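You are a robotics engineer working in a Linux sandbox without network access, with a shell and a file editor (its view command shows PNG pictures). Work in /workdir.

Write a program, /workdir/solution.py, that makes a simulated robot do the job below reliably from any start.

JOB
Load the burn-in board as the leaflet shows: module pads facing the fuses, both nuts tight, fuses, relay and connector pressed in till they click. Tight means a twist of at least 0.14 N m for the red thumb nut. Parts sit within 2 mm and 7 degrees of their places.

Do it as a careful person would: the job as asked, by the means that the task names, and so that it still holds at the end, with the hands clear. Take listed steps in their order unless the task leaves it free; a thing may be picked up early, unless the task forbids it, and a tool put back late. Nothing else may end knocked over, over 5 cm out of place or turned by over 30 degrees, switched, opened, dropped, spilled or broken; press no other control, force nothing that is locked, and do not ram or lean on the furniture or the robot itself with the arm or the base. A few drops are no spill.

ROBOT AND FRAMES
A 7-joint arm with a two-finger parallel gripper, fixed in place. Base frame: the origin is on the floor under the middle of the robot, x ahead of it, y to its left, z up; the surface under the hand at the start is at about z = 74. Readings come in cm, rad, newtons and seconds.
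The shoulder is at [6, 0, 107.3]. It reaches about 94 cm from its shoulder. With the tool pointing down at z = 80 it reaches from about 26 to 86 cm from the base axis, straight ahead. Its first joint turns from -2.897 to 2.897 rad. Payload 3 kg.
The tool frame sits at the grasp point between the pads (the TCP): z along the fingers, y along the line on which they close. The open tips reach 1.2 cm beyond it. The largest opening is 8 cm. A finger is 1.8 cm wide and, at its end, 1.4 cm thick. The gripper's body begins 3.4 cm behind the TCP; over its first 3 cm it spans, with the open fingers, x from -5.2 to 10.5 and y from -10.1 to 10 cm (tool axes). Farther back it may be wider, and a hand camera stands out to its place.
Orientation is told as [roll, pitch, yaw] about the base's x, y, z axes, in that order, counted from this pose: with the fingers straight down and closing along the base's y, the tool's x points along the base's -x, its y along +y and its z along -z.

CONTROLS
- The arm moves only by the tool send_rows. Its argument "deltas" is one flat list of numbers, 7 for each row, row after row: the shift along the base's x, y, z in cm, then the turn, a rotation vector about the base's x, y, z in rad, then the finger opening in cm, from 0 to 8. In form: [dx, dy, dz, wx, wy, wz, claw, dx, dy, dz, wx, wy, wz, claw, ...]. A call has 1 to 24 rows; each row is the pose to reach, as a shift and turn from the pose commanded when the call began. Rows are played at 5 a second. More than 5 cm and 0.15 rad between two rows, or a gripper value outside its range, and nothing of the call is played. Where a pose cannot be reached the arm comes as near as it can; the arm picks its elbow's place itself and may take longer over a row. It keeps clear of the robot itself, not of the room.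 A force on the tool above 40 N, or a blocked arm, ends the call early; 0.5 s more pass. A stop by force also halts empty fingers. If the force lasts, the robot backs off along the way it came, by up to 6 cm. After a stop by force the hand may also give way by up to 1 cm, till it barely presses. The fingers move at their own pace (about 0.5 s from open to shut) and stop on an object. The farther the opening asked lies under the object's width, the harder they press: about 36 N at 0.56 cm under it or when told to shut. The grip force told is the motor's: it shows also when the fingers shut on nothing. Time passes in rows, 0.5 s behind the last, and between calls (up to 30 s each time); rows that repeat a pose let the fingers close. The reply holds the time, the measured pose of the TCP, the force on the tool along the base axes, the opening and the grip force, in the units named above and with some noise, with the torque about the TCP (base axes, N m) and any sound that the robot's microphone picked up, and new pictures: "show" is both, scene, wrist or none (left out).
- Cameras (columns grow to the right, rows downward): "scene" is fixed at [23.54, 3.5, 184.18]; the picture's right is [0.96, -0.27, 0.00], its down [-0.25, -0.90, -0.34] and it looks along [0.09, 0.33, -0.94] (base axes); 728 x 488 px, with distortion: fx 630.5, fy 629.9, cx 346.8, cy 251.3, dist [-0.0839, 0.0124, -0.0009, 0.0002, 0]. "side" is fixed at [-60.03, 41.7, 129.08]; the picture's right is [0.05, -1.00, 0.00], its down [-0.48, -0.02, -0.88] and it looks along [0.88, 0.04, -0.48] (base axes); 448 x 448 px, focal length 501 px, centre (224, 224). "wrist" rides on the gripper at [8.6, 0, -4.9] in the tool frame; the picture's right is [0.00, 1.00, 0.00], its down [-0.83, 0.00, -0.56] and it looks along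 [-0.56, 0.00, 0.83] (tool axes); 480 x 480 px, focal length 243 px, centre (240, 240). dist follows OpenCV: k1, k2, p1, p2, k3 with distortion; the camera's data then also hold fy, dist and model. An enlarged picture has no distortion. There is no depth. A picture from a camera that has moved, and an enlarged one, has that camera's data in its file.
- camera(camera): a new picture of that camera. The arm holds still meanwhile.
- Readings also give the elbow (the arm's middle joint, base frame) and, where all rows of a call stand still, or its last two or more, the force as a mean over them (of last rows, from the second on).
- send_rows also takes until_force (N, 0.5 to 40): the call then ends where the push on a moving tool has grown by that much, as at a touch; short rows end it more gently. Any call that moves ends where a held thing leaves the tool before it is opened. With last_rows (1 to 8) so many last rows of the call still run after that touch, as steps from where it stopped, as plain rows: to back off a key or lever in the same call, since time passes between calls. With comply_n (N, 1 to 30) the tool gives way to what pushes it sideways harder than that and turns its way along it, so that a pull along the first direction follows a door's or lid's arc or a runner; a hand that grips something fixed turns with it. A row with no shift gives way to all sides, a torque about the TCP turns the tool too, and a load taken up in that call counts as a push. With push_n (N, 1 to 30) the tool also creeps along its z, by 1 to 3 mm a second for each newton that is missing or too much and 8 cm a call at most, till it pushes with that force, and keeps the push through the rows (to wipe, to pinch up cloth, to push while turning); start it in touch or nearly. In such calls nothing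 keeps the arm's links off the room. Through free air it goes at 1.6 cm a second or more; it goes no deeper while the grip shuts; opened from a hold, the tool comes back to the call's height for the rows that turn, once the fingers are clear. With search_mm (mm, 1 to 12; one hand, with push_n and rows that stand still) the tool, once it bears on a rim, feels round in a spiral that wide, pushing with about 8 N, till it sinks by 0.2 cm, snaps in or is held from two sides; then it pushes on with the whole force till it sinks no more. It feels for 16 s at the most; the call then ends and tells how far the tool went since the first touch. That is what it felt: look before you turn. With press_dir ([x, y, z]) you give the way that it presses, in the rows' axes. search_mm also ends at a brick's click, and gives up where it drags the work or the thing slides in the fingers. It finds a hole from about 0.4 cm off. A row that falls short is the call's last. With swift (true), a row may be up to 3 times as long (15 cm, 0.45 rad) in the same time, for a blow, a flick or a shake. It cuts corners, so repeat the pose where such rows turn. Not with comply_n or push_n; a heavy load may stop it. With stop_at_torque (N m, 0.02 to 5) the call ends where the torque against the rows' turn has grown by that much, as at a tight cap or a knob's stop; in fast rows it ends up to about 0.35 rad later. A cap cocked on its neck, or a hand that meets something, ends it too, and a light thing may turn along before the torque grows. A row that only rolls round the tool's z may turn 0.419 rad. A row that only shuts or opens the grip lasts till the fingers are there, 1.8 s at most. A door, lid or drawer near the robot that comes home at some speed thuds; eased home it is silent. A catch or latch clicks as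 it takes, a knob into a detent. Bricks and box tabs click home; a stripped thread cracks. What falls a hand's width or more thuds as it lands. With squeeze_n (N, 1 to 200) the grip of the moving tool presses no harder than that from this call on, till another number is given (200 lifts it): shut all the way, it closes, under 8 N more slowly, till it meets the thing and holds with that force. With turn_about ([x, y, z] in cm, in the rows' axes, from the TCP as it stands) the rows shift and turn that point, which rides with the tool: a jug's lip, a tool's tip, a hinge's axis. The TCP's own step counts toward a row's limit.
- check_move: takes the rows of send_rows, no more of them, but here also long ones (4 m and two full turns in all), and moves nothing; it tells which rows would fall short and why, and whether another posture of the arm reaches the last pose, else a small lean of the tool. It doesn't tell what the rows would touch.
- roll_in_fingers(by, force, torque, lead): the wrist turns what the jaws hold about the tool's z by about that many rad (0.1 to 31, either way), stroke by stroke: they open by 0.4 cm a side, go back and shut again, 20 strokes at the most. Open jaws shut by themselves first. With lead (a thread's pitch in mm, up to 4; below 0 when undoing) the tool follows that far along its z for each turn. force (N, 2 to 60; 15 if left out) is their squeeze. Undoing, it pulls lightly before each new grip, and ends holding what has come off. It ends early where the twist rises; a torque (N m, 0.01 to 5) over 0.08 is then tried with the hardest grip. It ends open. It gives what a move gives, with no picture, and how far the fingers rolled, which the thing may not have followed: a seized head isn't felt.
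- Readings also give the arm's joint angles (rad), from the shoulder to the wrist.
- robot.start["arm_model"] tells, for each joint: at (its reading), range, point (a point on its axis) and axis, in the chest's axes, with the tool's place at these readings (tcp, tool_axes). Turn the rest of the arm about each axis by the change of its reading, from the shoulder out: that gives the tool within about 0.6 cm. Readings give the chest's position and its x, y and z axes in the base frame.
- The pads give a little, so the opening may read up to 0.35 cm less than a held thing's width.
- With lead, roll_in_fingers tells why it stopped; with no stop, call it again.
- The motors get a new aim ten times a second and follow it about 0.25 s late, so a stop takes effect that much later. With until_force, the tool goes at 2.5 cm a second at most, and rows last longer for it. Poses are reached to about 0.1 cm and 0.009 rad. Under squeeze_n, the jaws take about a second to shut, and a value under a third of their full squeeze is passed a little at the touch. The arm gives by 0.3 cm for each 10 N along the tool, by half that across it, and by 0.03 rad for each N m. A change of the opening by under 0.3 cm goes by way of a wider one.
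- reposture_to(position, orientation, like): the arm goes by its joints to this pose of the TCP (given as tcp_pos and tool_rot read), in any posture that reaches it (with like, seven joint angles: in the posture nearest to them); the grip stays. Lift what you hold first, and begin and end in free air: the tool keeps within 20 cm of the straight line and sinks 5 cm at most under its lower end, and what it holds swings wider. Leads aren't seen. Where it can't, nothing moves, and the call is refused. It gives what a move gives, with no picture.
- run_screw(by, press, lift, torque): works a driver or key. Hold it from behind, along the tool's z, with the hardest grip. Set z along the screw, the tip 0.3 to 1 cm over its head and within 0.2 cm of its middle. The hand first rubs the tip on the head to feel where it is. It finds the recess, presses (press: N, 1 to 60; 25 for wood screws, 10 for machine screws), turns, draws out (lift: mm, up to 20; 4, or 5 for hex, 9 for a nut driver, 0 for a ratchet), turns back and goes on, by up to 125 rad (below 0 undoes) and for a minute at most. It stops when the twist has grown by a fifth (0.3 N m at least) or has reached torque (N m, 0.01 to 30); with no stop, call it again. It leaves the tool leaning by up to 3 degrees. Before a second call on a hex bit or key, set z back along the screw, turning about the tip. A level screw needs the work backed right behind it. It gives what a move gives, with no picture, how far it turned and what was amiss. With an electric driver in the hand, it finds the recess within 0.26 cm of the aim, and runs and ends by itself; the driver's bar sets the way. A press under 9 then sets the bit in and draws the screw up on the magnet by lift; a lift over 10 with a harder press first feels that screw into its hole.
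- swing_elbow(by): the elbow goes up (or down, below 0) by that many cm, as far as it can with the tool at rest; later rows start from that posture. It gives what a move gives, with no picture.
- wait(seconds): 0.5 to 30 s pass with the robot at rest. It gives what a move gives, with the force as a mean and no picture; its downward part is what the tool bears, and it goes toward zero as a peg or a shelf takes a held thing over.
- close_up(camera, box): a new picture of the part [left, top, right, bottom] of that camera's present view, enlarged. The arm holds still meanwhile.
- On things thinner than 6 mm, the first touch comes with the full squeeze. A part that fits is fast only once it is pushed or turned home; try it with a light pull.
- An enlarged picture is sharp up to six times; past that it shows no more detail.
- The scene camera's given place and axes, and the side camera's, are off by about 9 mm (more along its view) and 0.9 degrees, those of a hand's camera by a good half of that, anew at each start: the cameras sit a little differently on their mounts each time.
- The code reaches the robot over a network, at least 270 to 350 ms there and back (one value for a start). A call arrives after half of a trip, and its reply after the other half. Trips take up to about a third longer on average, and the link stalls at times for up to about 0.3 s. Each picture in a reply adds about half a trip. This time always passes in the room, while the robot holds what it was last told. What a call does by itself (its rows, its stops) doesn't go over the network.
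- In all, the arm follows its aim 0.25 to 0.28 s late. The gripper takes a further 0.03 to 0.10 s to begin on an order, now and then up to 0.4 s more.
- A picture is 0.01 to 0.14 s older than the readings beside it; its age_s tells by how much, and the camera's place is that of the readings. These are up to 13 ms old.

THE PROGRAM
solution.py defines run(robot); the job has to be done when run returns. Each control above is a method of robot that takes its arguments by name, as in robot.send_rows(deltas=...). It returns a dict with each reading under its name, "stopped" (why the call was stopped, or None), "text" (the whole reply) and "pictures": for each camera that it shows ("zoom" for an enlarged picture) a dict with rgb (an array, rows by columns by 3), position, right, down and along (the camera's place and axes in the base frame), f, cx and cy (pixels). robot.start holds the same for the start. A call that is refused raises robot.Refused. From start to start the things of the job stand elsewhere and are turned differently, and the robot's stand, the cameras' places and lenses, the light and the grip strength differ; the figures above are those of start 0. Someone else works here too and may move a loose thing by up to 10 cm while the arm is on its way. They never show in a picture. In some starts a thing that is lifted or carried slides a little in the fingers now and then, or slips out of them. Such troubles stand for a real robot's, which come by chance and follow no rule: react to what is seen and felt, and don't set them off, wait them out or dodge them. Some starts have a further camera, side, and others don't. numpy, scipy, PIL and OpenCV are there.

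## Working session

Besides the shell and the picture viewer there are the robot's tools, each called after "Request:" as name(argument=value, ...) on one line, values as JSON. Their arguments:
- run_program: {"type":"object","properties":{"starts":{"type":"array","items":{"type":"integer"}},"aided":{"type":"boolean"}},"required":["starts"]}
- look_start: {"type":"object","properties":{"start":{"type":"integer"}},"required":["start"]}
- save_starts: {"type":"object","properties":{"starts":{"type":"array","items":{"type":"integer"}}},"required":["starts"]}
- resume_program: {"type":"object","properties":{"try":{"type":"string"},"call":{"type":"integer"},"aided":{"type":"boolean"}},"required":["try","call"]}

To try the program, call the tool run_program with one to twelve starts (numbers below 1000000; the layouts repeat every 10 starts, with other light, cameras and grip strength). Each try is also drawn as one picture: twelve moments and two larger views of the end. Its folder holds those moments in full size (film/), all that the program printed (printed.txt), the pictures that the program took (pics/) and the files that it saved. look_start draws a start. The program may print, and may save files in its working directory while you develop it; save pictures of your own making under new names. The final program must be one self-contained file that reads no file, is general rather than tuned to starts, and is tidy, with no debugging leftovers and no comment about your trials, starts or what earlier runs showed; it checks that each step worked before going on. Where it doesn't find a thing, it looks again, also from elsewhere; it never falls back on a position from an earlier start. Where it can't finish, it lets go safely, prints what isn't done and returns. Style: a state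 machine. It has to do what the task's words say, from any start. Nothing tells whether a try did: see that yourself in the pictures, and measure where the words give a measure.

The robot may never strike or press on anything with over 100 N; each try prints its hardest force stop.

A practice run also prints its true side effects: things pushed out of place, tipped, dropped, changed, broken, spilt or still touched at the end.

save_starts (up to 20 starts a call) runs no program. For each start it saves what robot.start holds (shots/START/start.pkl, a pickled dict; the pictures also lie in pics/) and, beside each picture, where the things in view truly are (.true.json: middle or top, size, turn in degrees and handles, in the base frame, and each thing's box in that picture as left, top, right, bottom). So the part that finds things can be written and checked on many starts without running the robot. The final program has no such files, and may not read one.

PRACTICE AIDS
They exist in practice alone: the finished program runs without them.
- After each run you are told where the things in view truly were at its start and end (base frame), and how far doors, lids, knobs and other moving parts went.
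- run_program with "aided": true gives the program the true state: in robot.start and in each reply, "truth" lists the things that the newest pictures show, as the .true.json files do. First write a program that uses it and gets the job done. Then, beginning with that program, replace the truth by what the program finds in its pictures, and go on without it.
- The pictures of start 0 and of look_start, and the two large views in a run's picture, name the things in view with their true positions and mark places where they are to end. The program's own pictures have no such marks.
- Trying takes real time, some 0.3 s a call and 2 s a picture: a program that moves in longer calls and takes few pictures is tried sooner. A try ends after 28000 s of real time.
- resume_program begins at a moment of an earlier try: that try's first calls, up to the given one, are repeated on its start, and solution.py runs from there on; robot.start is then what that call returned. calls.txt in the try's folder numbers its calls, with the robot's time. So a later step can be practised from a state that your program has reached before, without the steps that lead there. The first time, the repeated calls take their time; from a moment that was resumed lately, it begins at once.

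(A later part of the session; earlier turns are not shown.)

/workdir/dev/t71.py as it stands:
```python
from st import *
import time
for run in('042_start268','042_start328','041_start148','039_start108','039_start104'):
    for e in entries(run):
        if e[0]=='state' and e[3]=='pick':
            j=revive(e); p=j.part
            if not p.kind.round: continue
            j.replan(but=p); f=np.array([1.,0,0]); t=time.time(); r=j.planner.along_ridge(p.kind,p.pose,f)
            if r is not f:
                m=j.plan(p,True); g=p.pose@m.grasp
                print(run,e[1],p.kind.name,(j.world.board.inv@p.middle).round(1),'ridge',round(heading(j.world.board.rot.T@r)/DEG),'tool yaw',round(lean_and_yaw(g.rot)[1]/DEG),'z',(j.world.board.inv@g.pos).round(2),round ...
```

View /workdir/pics/a.png

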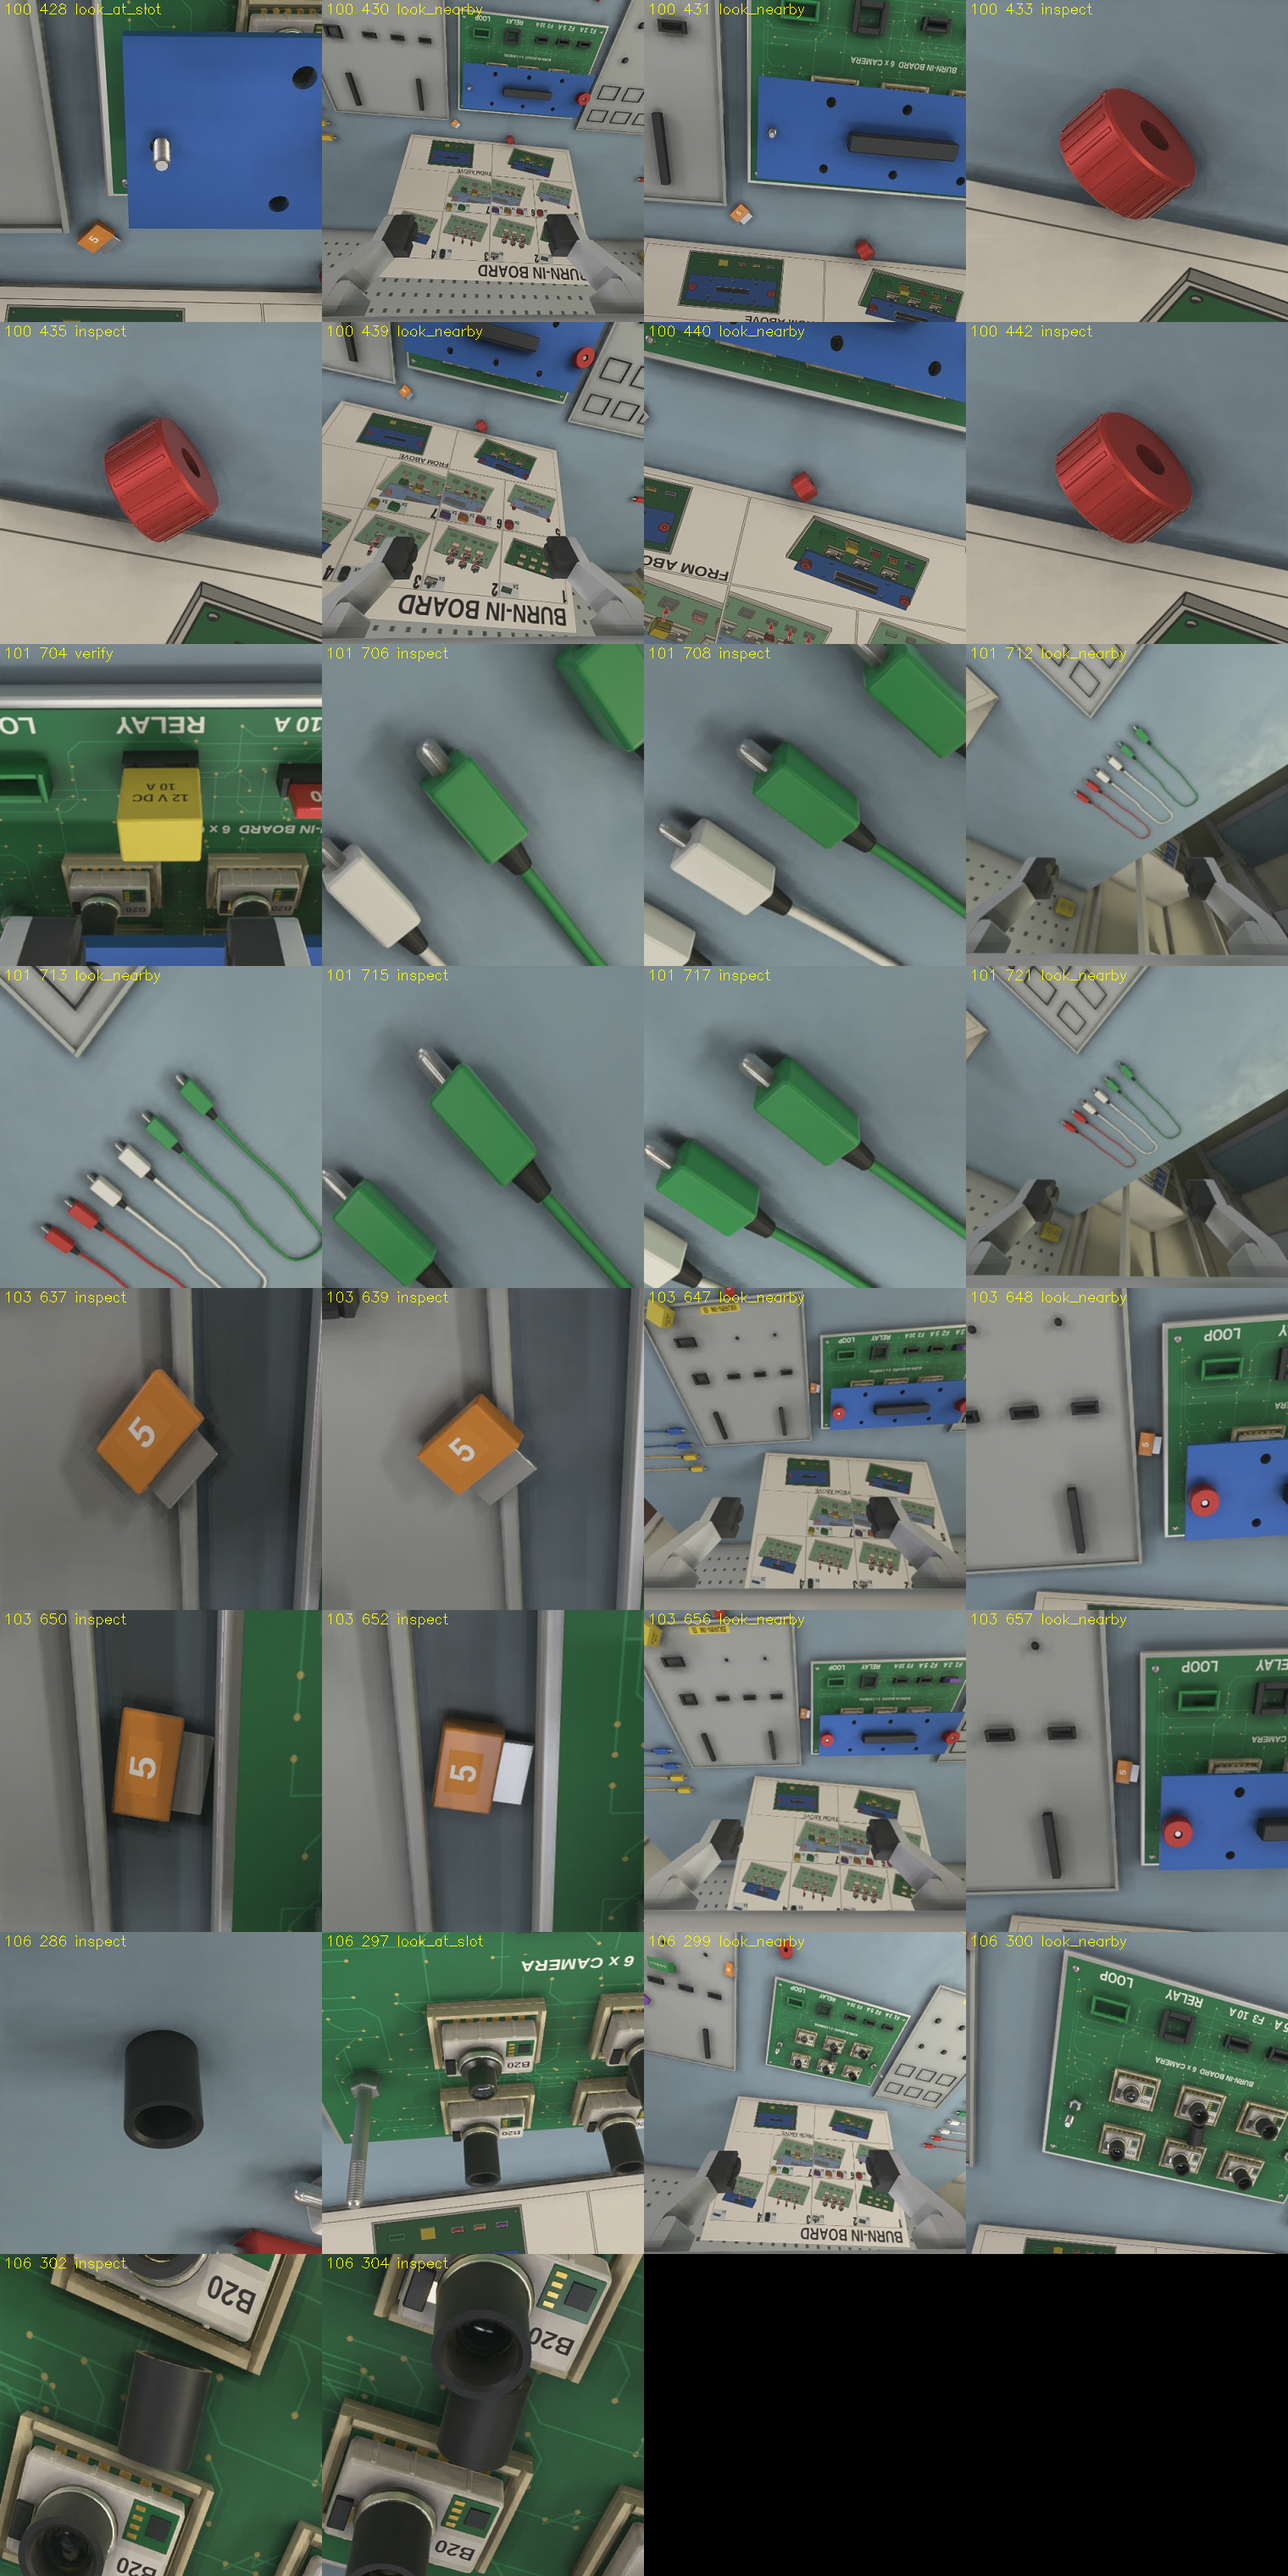

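```bash
cd /workdir/dev; sed -i 's/^import time/import time\nJob.target=lambda self:self.world.board@self.slot.pose/' t71.py; python3 t71.py; grep -n "missing\|connector" ../runs/039_start101/log.txt | grep -v "^.*== \(choose\|recover\)" | cut -c1-140 | head -30;  sed -n '/== inspect @63[0-9] orange/,/== look_nearby/p' ../runs/039_start103/log.txt | head -24 | cut -c1-170; cat t69.py
```

```text
042_start268 37 hood [-26.5   9.1  -0. ] ridge 0 tool yaw -15 z [-26.49   9.1    0.98] 0.1
039_start108 293 hood [-26.5   9.   -0. ] ridge 0 tool yaw 105 z [-26.5    9.03   0.98] 0.04
039_start108 416 hood [-26.9   9.1  -0. ] ridge 0 tool yaw 105 z [-26.85   9.13   1.06] 0.05
1:DROPS ['module 4', 'hood 4', 'nut 2', 'orange fuse', 'connector'] False
38:   missing [] mount [ 0.5    -0.0087 -0.3179  0.0019 -0.0097  0.0011] board [48.06  8.04 75.44] -89.88 bias [-0.001  0.024 -0.028]
1048:== inspect @704 connector w1337
1055:   > connector: the part is not where it was seen
1059:== look_nearby @710 connector w1346
1064:== inspect @713 connector w1349
1071:   > connector: the part is not where it was seen
1075:== look_nearby @719 connector w1356
1080:== inspect @722 connector w1359
1087:   > connector: the part is not where it was seen
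1091:== look_nearby @728 connector w1367
1096:== inspect @731 connector w1370
1103:   > connector: the part is not where it was seen
1107:== look_nearby @737 connector w1378
1112:== inspect @740 connector w1380
1119:   > connector: the part is not where it was seen
1123:== look_nearby @746 connector w1389
1127:== survey @749 connector w1391
1143:   missing ['connector'] mount [ 0.5    -0.0087 -0.3179  0.0019 -0.0097  0.0011] board [48.09  7.85 75.44] -90.01 bias [ 0.011  0.028 -
1146:== survey @764 connector w1409
1162:   missing ['connector'] mount [ 0.5    -0.0087 -0.3179  0.0019 -0.0097  0.0011] board [48.08  7.82 75.44] -90.01 bias [ 0.008  0.028 -
1165:== survey @779 connector w1430
1181:   missing ['connector'] mount [ 0.5    -0.0087 -0.3179  0.0019 -0.0097  0.0011] board [48.12  7.83 75.44] -90.05 bias [ 0.006  0.028 -
1183:== survey @794 connector w1449
1199:   missing ['connector'] mount [ 0.5    -0.0087 -0.3179  0.0019 -0.0097  0.0011] board [48.09  7.84 75.44] -90.16 bias [ 0.007  0.028 -
1202:== survey @809 connector w1468
1218:   missing [] mount [ 0.5    -0.0087 -0.3179  0.0019 -0.0097  0.0011] board [48.13  7.84 75.44] -90.16 bias [ 0.008  0.027 -0.026]
1221:== inspect @824 connector w1488
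1228:   > connector: the part is not where it was seen
1232:== look_nearby @830 connector w1499
== inspect @635 orange fuse w1236
   636 t1112 r8 [26.71, 12.82, 1.68]  -> [17.02, 7.17, 10.08] F [-0.1, 0.1, -0.8] w 7.97  
   637 pic 127
   638 t1114 r3 [-0.43, -6.98, -0.98]  -> [16.48, 0.23, 9.14] F [-0.9, 0.6, -0.4] w 7.97  
   639 pic 128
   part [16.55, 0.14, -0.34] tilt 100.8 share 0.84 
   move lay_down cost 2.66 lean [15, 1] area 0.03 tool [16.55, 0.05, 0.8] [47.99, -11.79, -0.09]
== pick @639 orange fuse w1241
   640 t1119 r16 [0.08, -0.16, -5.34] yaw 1.6  -> [16.55, 0.11, 3.77] F [-0.6, -0.0, 0.2] w 3.16  
   641 t1120 r2 [-0.0, -0.02, -1.49]  -> [16.5, 0.07, 2.32] F [-0.4, -0.0, -1.1] w 3.16  
   642 t1122 r3 [0.0, 0.0, -1.23] {'until_force': 4} -> [16.56, 0.09, 1.09] F [-0.1, -0.1, -1.0] w 3.16  
   643 t1123 r2 [0.0, 0.0, -0.35] {'until_force': 3} -> [16.56, 0.09, 0.74] F [-0.6, -0.2, 0.0] w 3.16  
   644 t1126 r1 [0.0, 0.0, 0.0] {'squeeze_n': 8} -> [16.55, 0.09, 0.73] F [0.0, -0.1, 0.0] w 0.0  
   SETBACK the fingers closed to 0.00 cm, not on the part
   > orange fuse: the fingers closed to 0.00 cm, not on the part
== recover @644 orange fuse w1245
   645 t1128 r6 [0.0, 0.0, 4.0] {'until_force': 10} -> [16.55, 0.04, 4.75] F [0.8, -0.3, 0.0] w 0.0  
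== look_nearby @645 orange fuse w1246
from st import *
import time
for run,lo,hi in (('038_start52',502,505),('038_start56',228,231),('038_start55',549,552),('038_start51',392,395),('038_start51',184,187)):
    L=[(e,j,v) for e,j,v in pics(run,['inspect'],True) if lo<=e[1]<=hi]
    j=L[-1][1]; views=[v for _,_,v in L]; p=j.part; B=j.world.board
    print(run,j.world.locate(p,views),(B.inv@p.middle).round(2),round(tilt(p.pose.rot)/DEG)); t=time.time()
    m=j.plan(p,True)
    if m: print('  move',j.onward.__name__,round(m.cost,2),[round(angle_between((q@m.grasp).rot[:,2],-EZ)/DEG) for q in (p.pose,m.target)],m.hold.width,round(m.hold.cover(m.grasp)*m.hold.area,2),round(time.time()-t,1))
    t=time.time(); s=j.planner.nudging(p.kind,p.pose)
    print('  nudge',s and [(B.inv@q.pos-EZ*TIP).round(2) for q in s],s and round(heading((B.inv@s[0]).rot[:,0])/DEG),round(time.time()-t,1))
```

```bash
cd /workdir; sed -n '/^def is_colour\|^PAINTS/,/^def spot_board/p' src/30_vision.py | head -150; grep -n "^def \|^class " src/30_vision.py
```

```text
PAINTS = {"red": (2, 15, 0.4), "orange": (27, 12, 0.4), "yellow": (50, 13, 0.42), "green": (132, 32, 0.26),
          "blue": (219, 18, 0.38), "purple": (278, 28, 0.26)}
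ALIKE = {"black": ("dark", "dark green"), "dark": ("black", "dark green"), "dark green": ("green", "black", "dark"),
         "white": ("metal",), "metal": ("white",)}


class Colours:
    """Tells how well pixels match a named colour, from 0 to 1."""

    def __init__(self, rgb):
        red, green, blue = np.moveaxis(np.asarray(rgb, np.float32), -1, 0)
        self.value = np.maximum(np.maximum(red, green), blue)
        self.warmth = red - (green + blue) / 2
        self.chroma, self.hue = cv2.cartToPolar(self.warmth, (green - blue) * np.float32(0.866), angleInDegrees=True)
        self.saturation = self.chroma / (self.value + 10)

    def like(self, colour):
        if colour in PAINTS:
            hue, width, least = PAINTS[colour]
            off = np.abs(np.abs(self.hue - (hue + 180) % 360) - 180)
            return ramp(off, width + 3, width - 3) * ramp(self.saturation, least - 0.07, least + 0.07)
        if colour == "black":
            shaded_table = ramp(self.warmth / (self.value + 10), -0.05, -0.11)
            return ramp(self.value, 112, 48) * ramp(self.chroma, 30, 18) * (1 - 0.55 * shaded_table)
        if colour == "dark":
            return ramp(self.value, 125, 70) * ramp(self.chroma, 30, 18)
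        if colour == "dark green":
            return np.maximum(self.like("green"), ramp(self.value, 85, 55) * ramp(self.chroma, 30, 18))
        if colour in ("white", "metal"):
            return ramp(self.value, 70, 200) * ramp(self.saturation, 0.3, 0.2) * ramp(self.warmth, -14, -2)
        if colour == "cream":
            return ramp(self.value, 70, 130) * ramp(self.warmth, -5, 12)
        return np.zeros(self.value.shape, np.float32)


class View:
    """A picture and the camera that took it; `mount` corrects the place that was told."""

    def __init__(self, picture, mount=None, gain=1.0):
        axes = np.array([picture["right"], picture["down"], picture["along"]]).T
        self.told = Pose(picture["position"], Rotation.from_matrix(axes).as_matrix())
        self.pose = self.told @ (mount or Pose())
        self.focal = np.array([picture["f"], picture.get("fy", picture["f"])])
        self.centre = np.array([picture["cx"], picture["cy"]]) - 0.5
        self.bend = np.array(picture.get("dist", (0, 0)))[:2]
        self.rgb = (picture["rgb"] * gain).astype(np.float32)
        self.size = np.array(self.rgb.shape[1::-1])
        self.wide = self.focal[0] < 0.6 * self.size[0]
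        self.tool, self.blockers = None, []

    def project(self, points, pose=None):
        local = (pose or self.pose).inv @ points
        flat = local[..., :2] / np.maximum(local[..., 2:], 1e-3)
        if self.bend.any():
            square = np.minimum((flat ** 2).sum(-1, keepdims=True), 1.0)
            flat = flat * (1 + self.bend[0] * square + self.bend[1] * square ** 2)
        return flat * self.focal + self.centre

    def rays(self, pixels):
        flat = (np.atleast_2d(pixels) - self.centre) / self.focal
        return unit(np.c_[flat, np.ones(len(flat))] @ self.pose.rot.T)

    def at_height(self, pixel, z):
        ray = self.rays(pixel)[0]
        return self.pose.pos + ray * (z - self.pose.pos[2]) / min(ray[2], -1e-3)

    def scale(self, point):
        """Pixels per cm at a point."""
        return self.focal[0] / max((self.pose.inv @ point)[2], 1.0)

    def shows(self, pixels, margin=0):
        return ((pixels >= margin) & (pixels <= self.size - 1 - margin)).all(-1)

    def sample(self, pixels):
        return cv2.remap(self.rgb, pixels.astype(np.float32), None, cv2.INTER_LINEAR,
                         borderMode=cv2.BORDER_REPLICATE)

    def cast(self, things, pixels):
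        """The distance and colour of what each pixel should show of the (shape, pose) things."""
        rays = self.rays(pixels)
        nearest, colours = np.full(len(rays), np.inf), np.full(len(rays), "", object)
        for shape, pose in things:
            distance, colour = shape.cast(pose.inv @ self.pose.pos, rays @ pose.rot)
            first = distance < nearest
            nearest[first], colours[first] = distance[first], colour[first]
        return nearest, colours


Outline = namedtuple("Outline", "edges fractions points normals offsets weights expected")


def find_outline(view, shape, pose, reach, others=()):
    """Pair points on the shape's visible outline with the colour edges within reach (cm) of them."""
    scale = view.scale(pose @ shape.middle)
    spacing = max(4 / scale, shape.radius / 40)
    edges, fractions = shape.contour(pose.inv @ view.pose.pos, spacing)
    points = shape.on_edges(edges, fractions)
    pixels = view.project(pose @ points)
    seen = view.shows(pixels, 6)
    edges, fractions, points, pixels = edges[seen], fractions[seen], points[seen], pixels[seen]
    tangents = unit(view.project(pose @ shape.on_edges(edges, fractions + 0.01)) - pixels)
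    normals = np.c_[-tangents[:, 1], tangents[:, 0]]

    distance = np.linalg.norm(pose @ points - view.pose.pos, axis=1)
    blockers = [*others, *view.blockers]
    things = [(shape, pose), *blockers]
    near_a, side_a = view.cast(things, pixels - 1.5 * normals)
    near_b, side_b = view.cast(things, pixels + 1.5 * normals)
    seen = (side_a != side_b) & (np.maximum(near_a, near_b) > distance - 0.15)
    for side in (-4, 0, 4):
        seen &= view.cast(blockers, pixels + side * normals)[0] > distance - 0.05
    edges, fractions, points, pixels, normals, side_a, side_b = (
        values[seen] for values in (edges, fractions, points, pixels, normals, side_a, side_b))
    if not seen.any():
        return Outline(edges, fractions, points, normals, np.zeros(0), np.zeros(0), 0)

    span, depth = int(np.ceil(max(reach * scale, 2))), 3
    steps = np.arange(-span - depth, span + depth + 1)
    profile = view.sample(pixels[:, None] + steps[:, None] * normals[:, None])
    colours = Colours(profile)
    match = np.zeros(profile.shape[:2], np.float32)
    for colour in {*side_a, *side_b}:
        sign = (side_a == colour).astype(np.float32) - (side_b == colour)
        match += sign[:, None] * colours.like(colour)
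    drop = cv2.filter2D(match, -1, np.float32([[1] * depth + [0] + [-1] * depth]) / depth)
    slope = np.linalg.norm(np.gradient(profile, axis=1), axis=2)
    shiny = (side_a == "metal") | (side_b == "metal")
    drop[shiny] = np.maximum(drop[shiny], np.minimum(slope[shiny] / 40, 0.5))
    merit = np.minimum(drop, 1) * np.minimum(slope / 25, 1) ** 0.5 * (1 - 0.3 * (steps / (span + depth)) ** 2)
    best = merit[:, depth:-depth].argmax(1) + depth
    rows = np.arange(len(best))
    window = best[:, None] + np.arange(-2, 3)
    mass = slope[rows[:, None], window] ** 2 + 1e-6
    shift = (mass * steps[window]).sum(1) / mass.sum(1)
    offsets = (pixels * normals).sum(1) + shift
    weights = ramp(merit[rows, best], 0.08, 0.4)
    return Outline(edges, fractions, points, normals, offsets, weights, len(points))


def misfit(view, outline, pose, camera=None):
    """The signed distances, in cm at the thing, between a posed outline and its edges."""
    pixels = view.project(pose @ outline.points, camera)
    return ((pixels * outline.normals).sum(1) - outline.offsets) / view.scale(pose.pos)


def solve(residuals, weights, softness, home, springs):
    """A few robust Gauss-Newton steps on unknowns that start at zero and are drawn to `home` by springs."""
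    x = np.zeros(len(home))
    for _ in range(3):
        now = residuals(x)
10:class Colours:
39:class View:
95:def find_outline(view, shape, pose, reach, others=()):
143:def misfit(view, outline, pose, camera=None):
149:def solve(residuals, weights, softness, home, springs):
167:def fit(views, shape, pose, freedom=FREE, reaches=(0.3, 0.2, 0.12, 0.07, 0.05), others=(), spread=np.inf):
194:def fit_from_many(views, shape, starts, others):
214:class Plan:
260:def search(view, shape, guesses, slack, known=()):
295:def blobs(plan, colour):
308:def spot_board(view):
318:def calibrate(views, board):
```

```bash
cd /workdir && wc -l src/* && ls runs | tail -30
```

```text
   206 src/10_geometry.py
   246 src/20_models.py
   342 src/30_vision.py
   275 src/35_world.py
   219 src/40_arm.py
   238 src/45_plan.py
   637 src/50_job.py
  2163 total
039_start105
039_start106
039_start107
039_start108
039_start109
040_start118
040_start128
040_start138
041_start148
041_start158
041_start168
041_start178
041_start188
041_start198
041_start208
041_start218
041_start228
041_start238
041_start248
041_start258
042_start268
042_start278
042_start288
042_start298
042_start308
042_start318
042_start328
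042_start338
042_start348
042_start358
```

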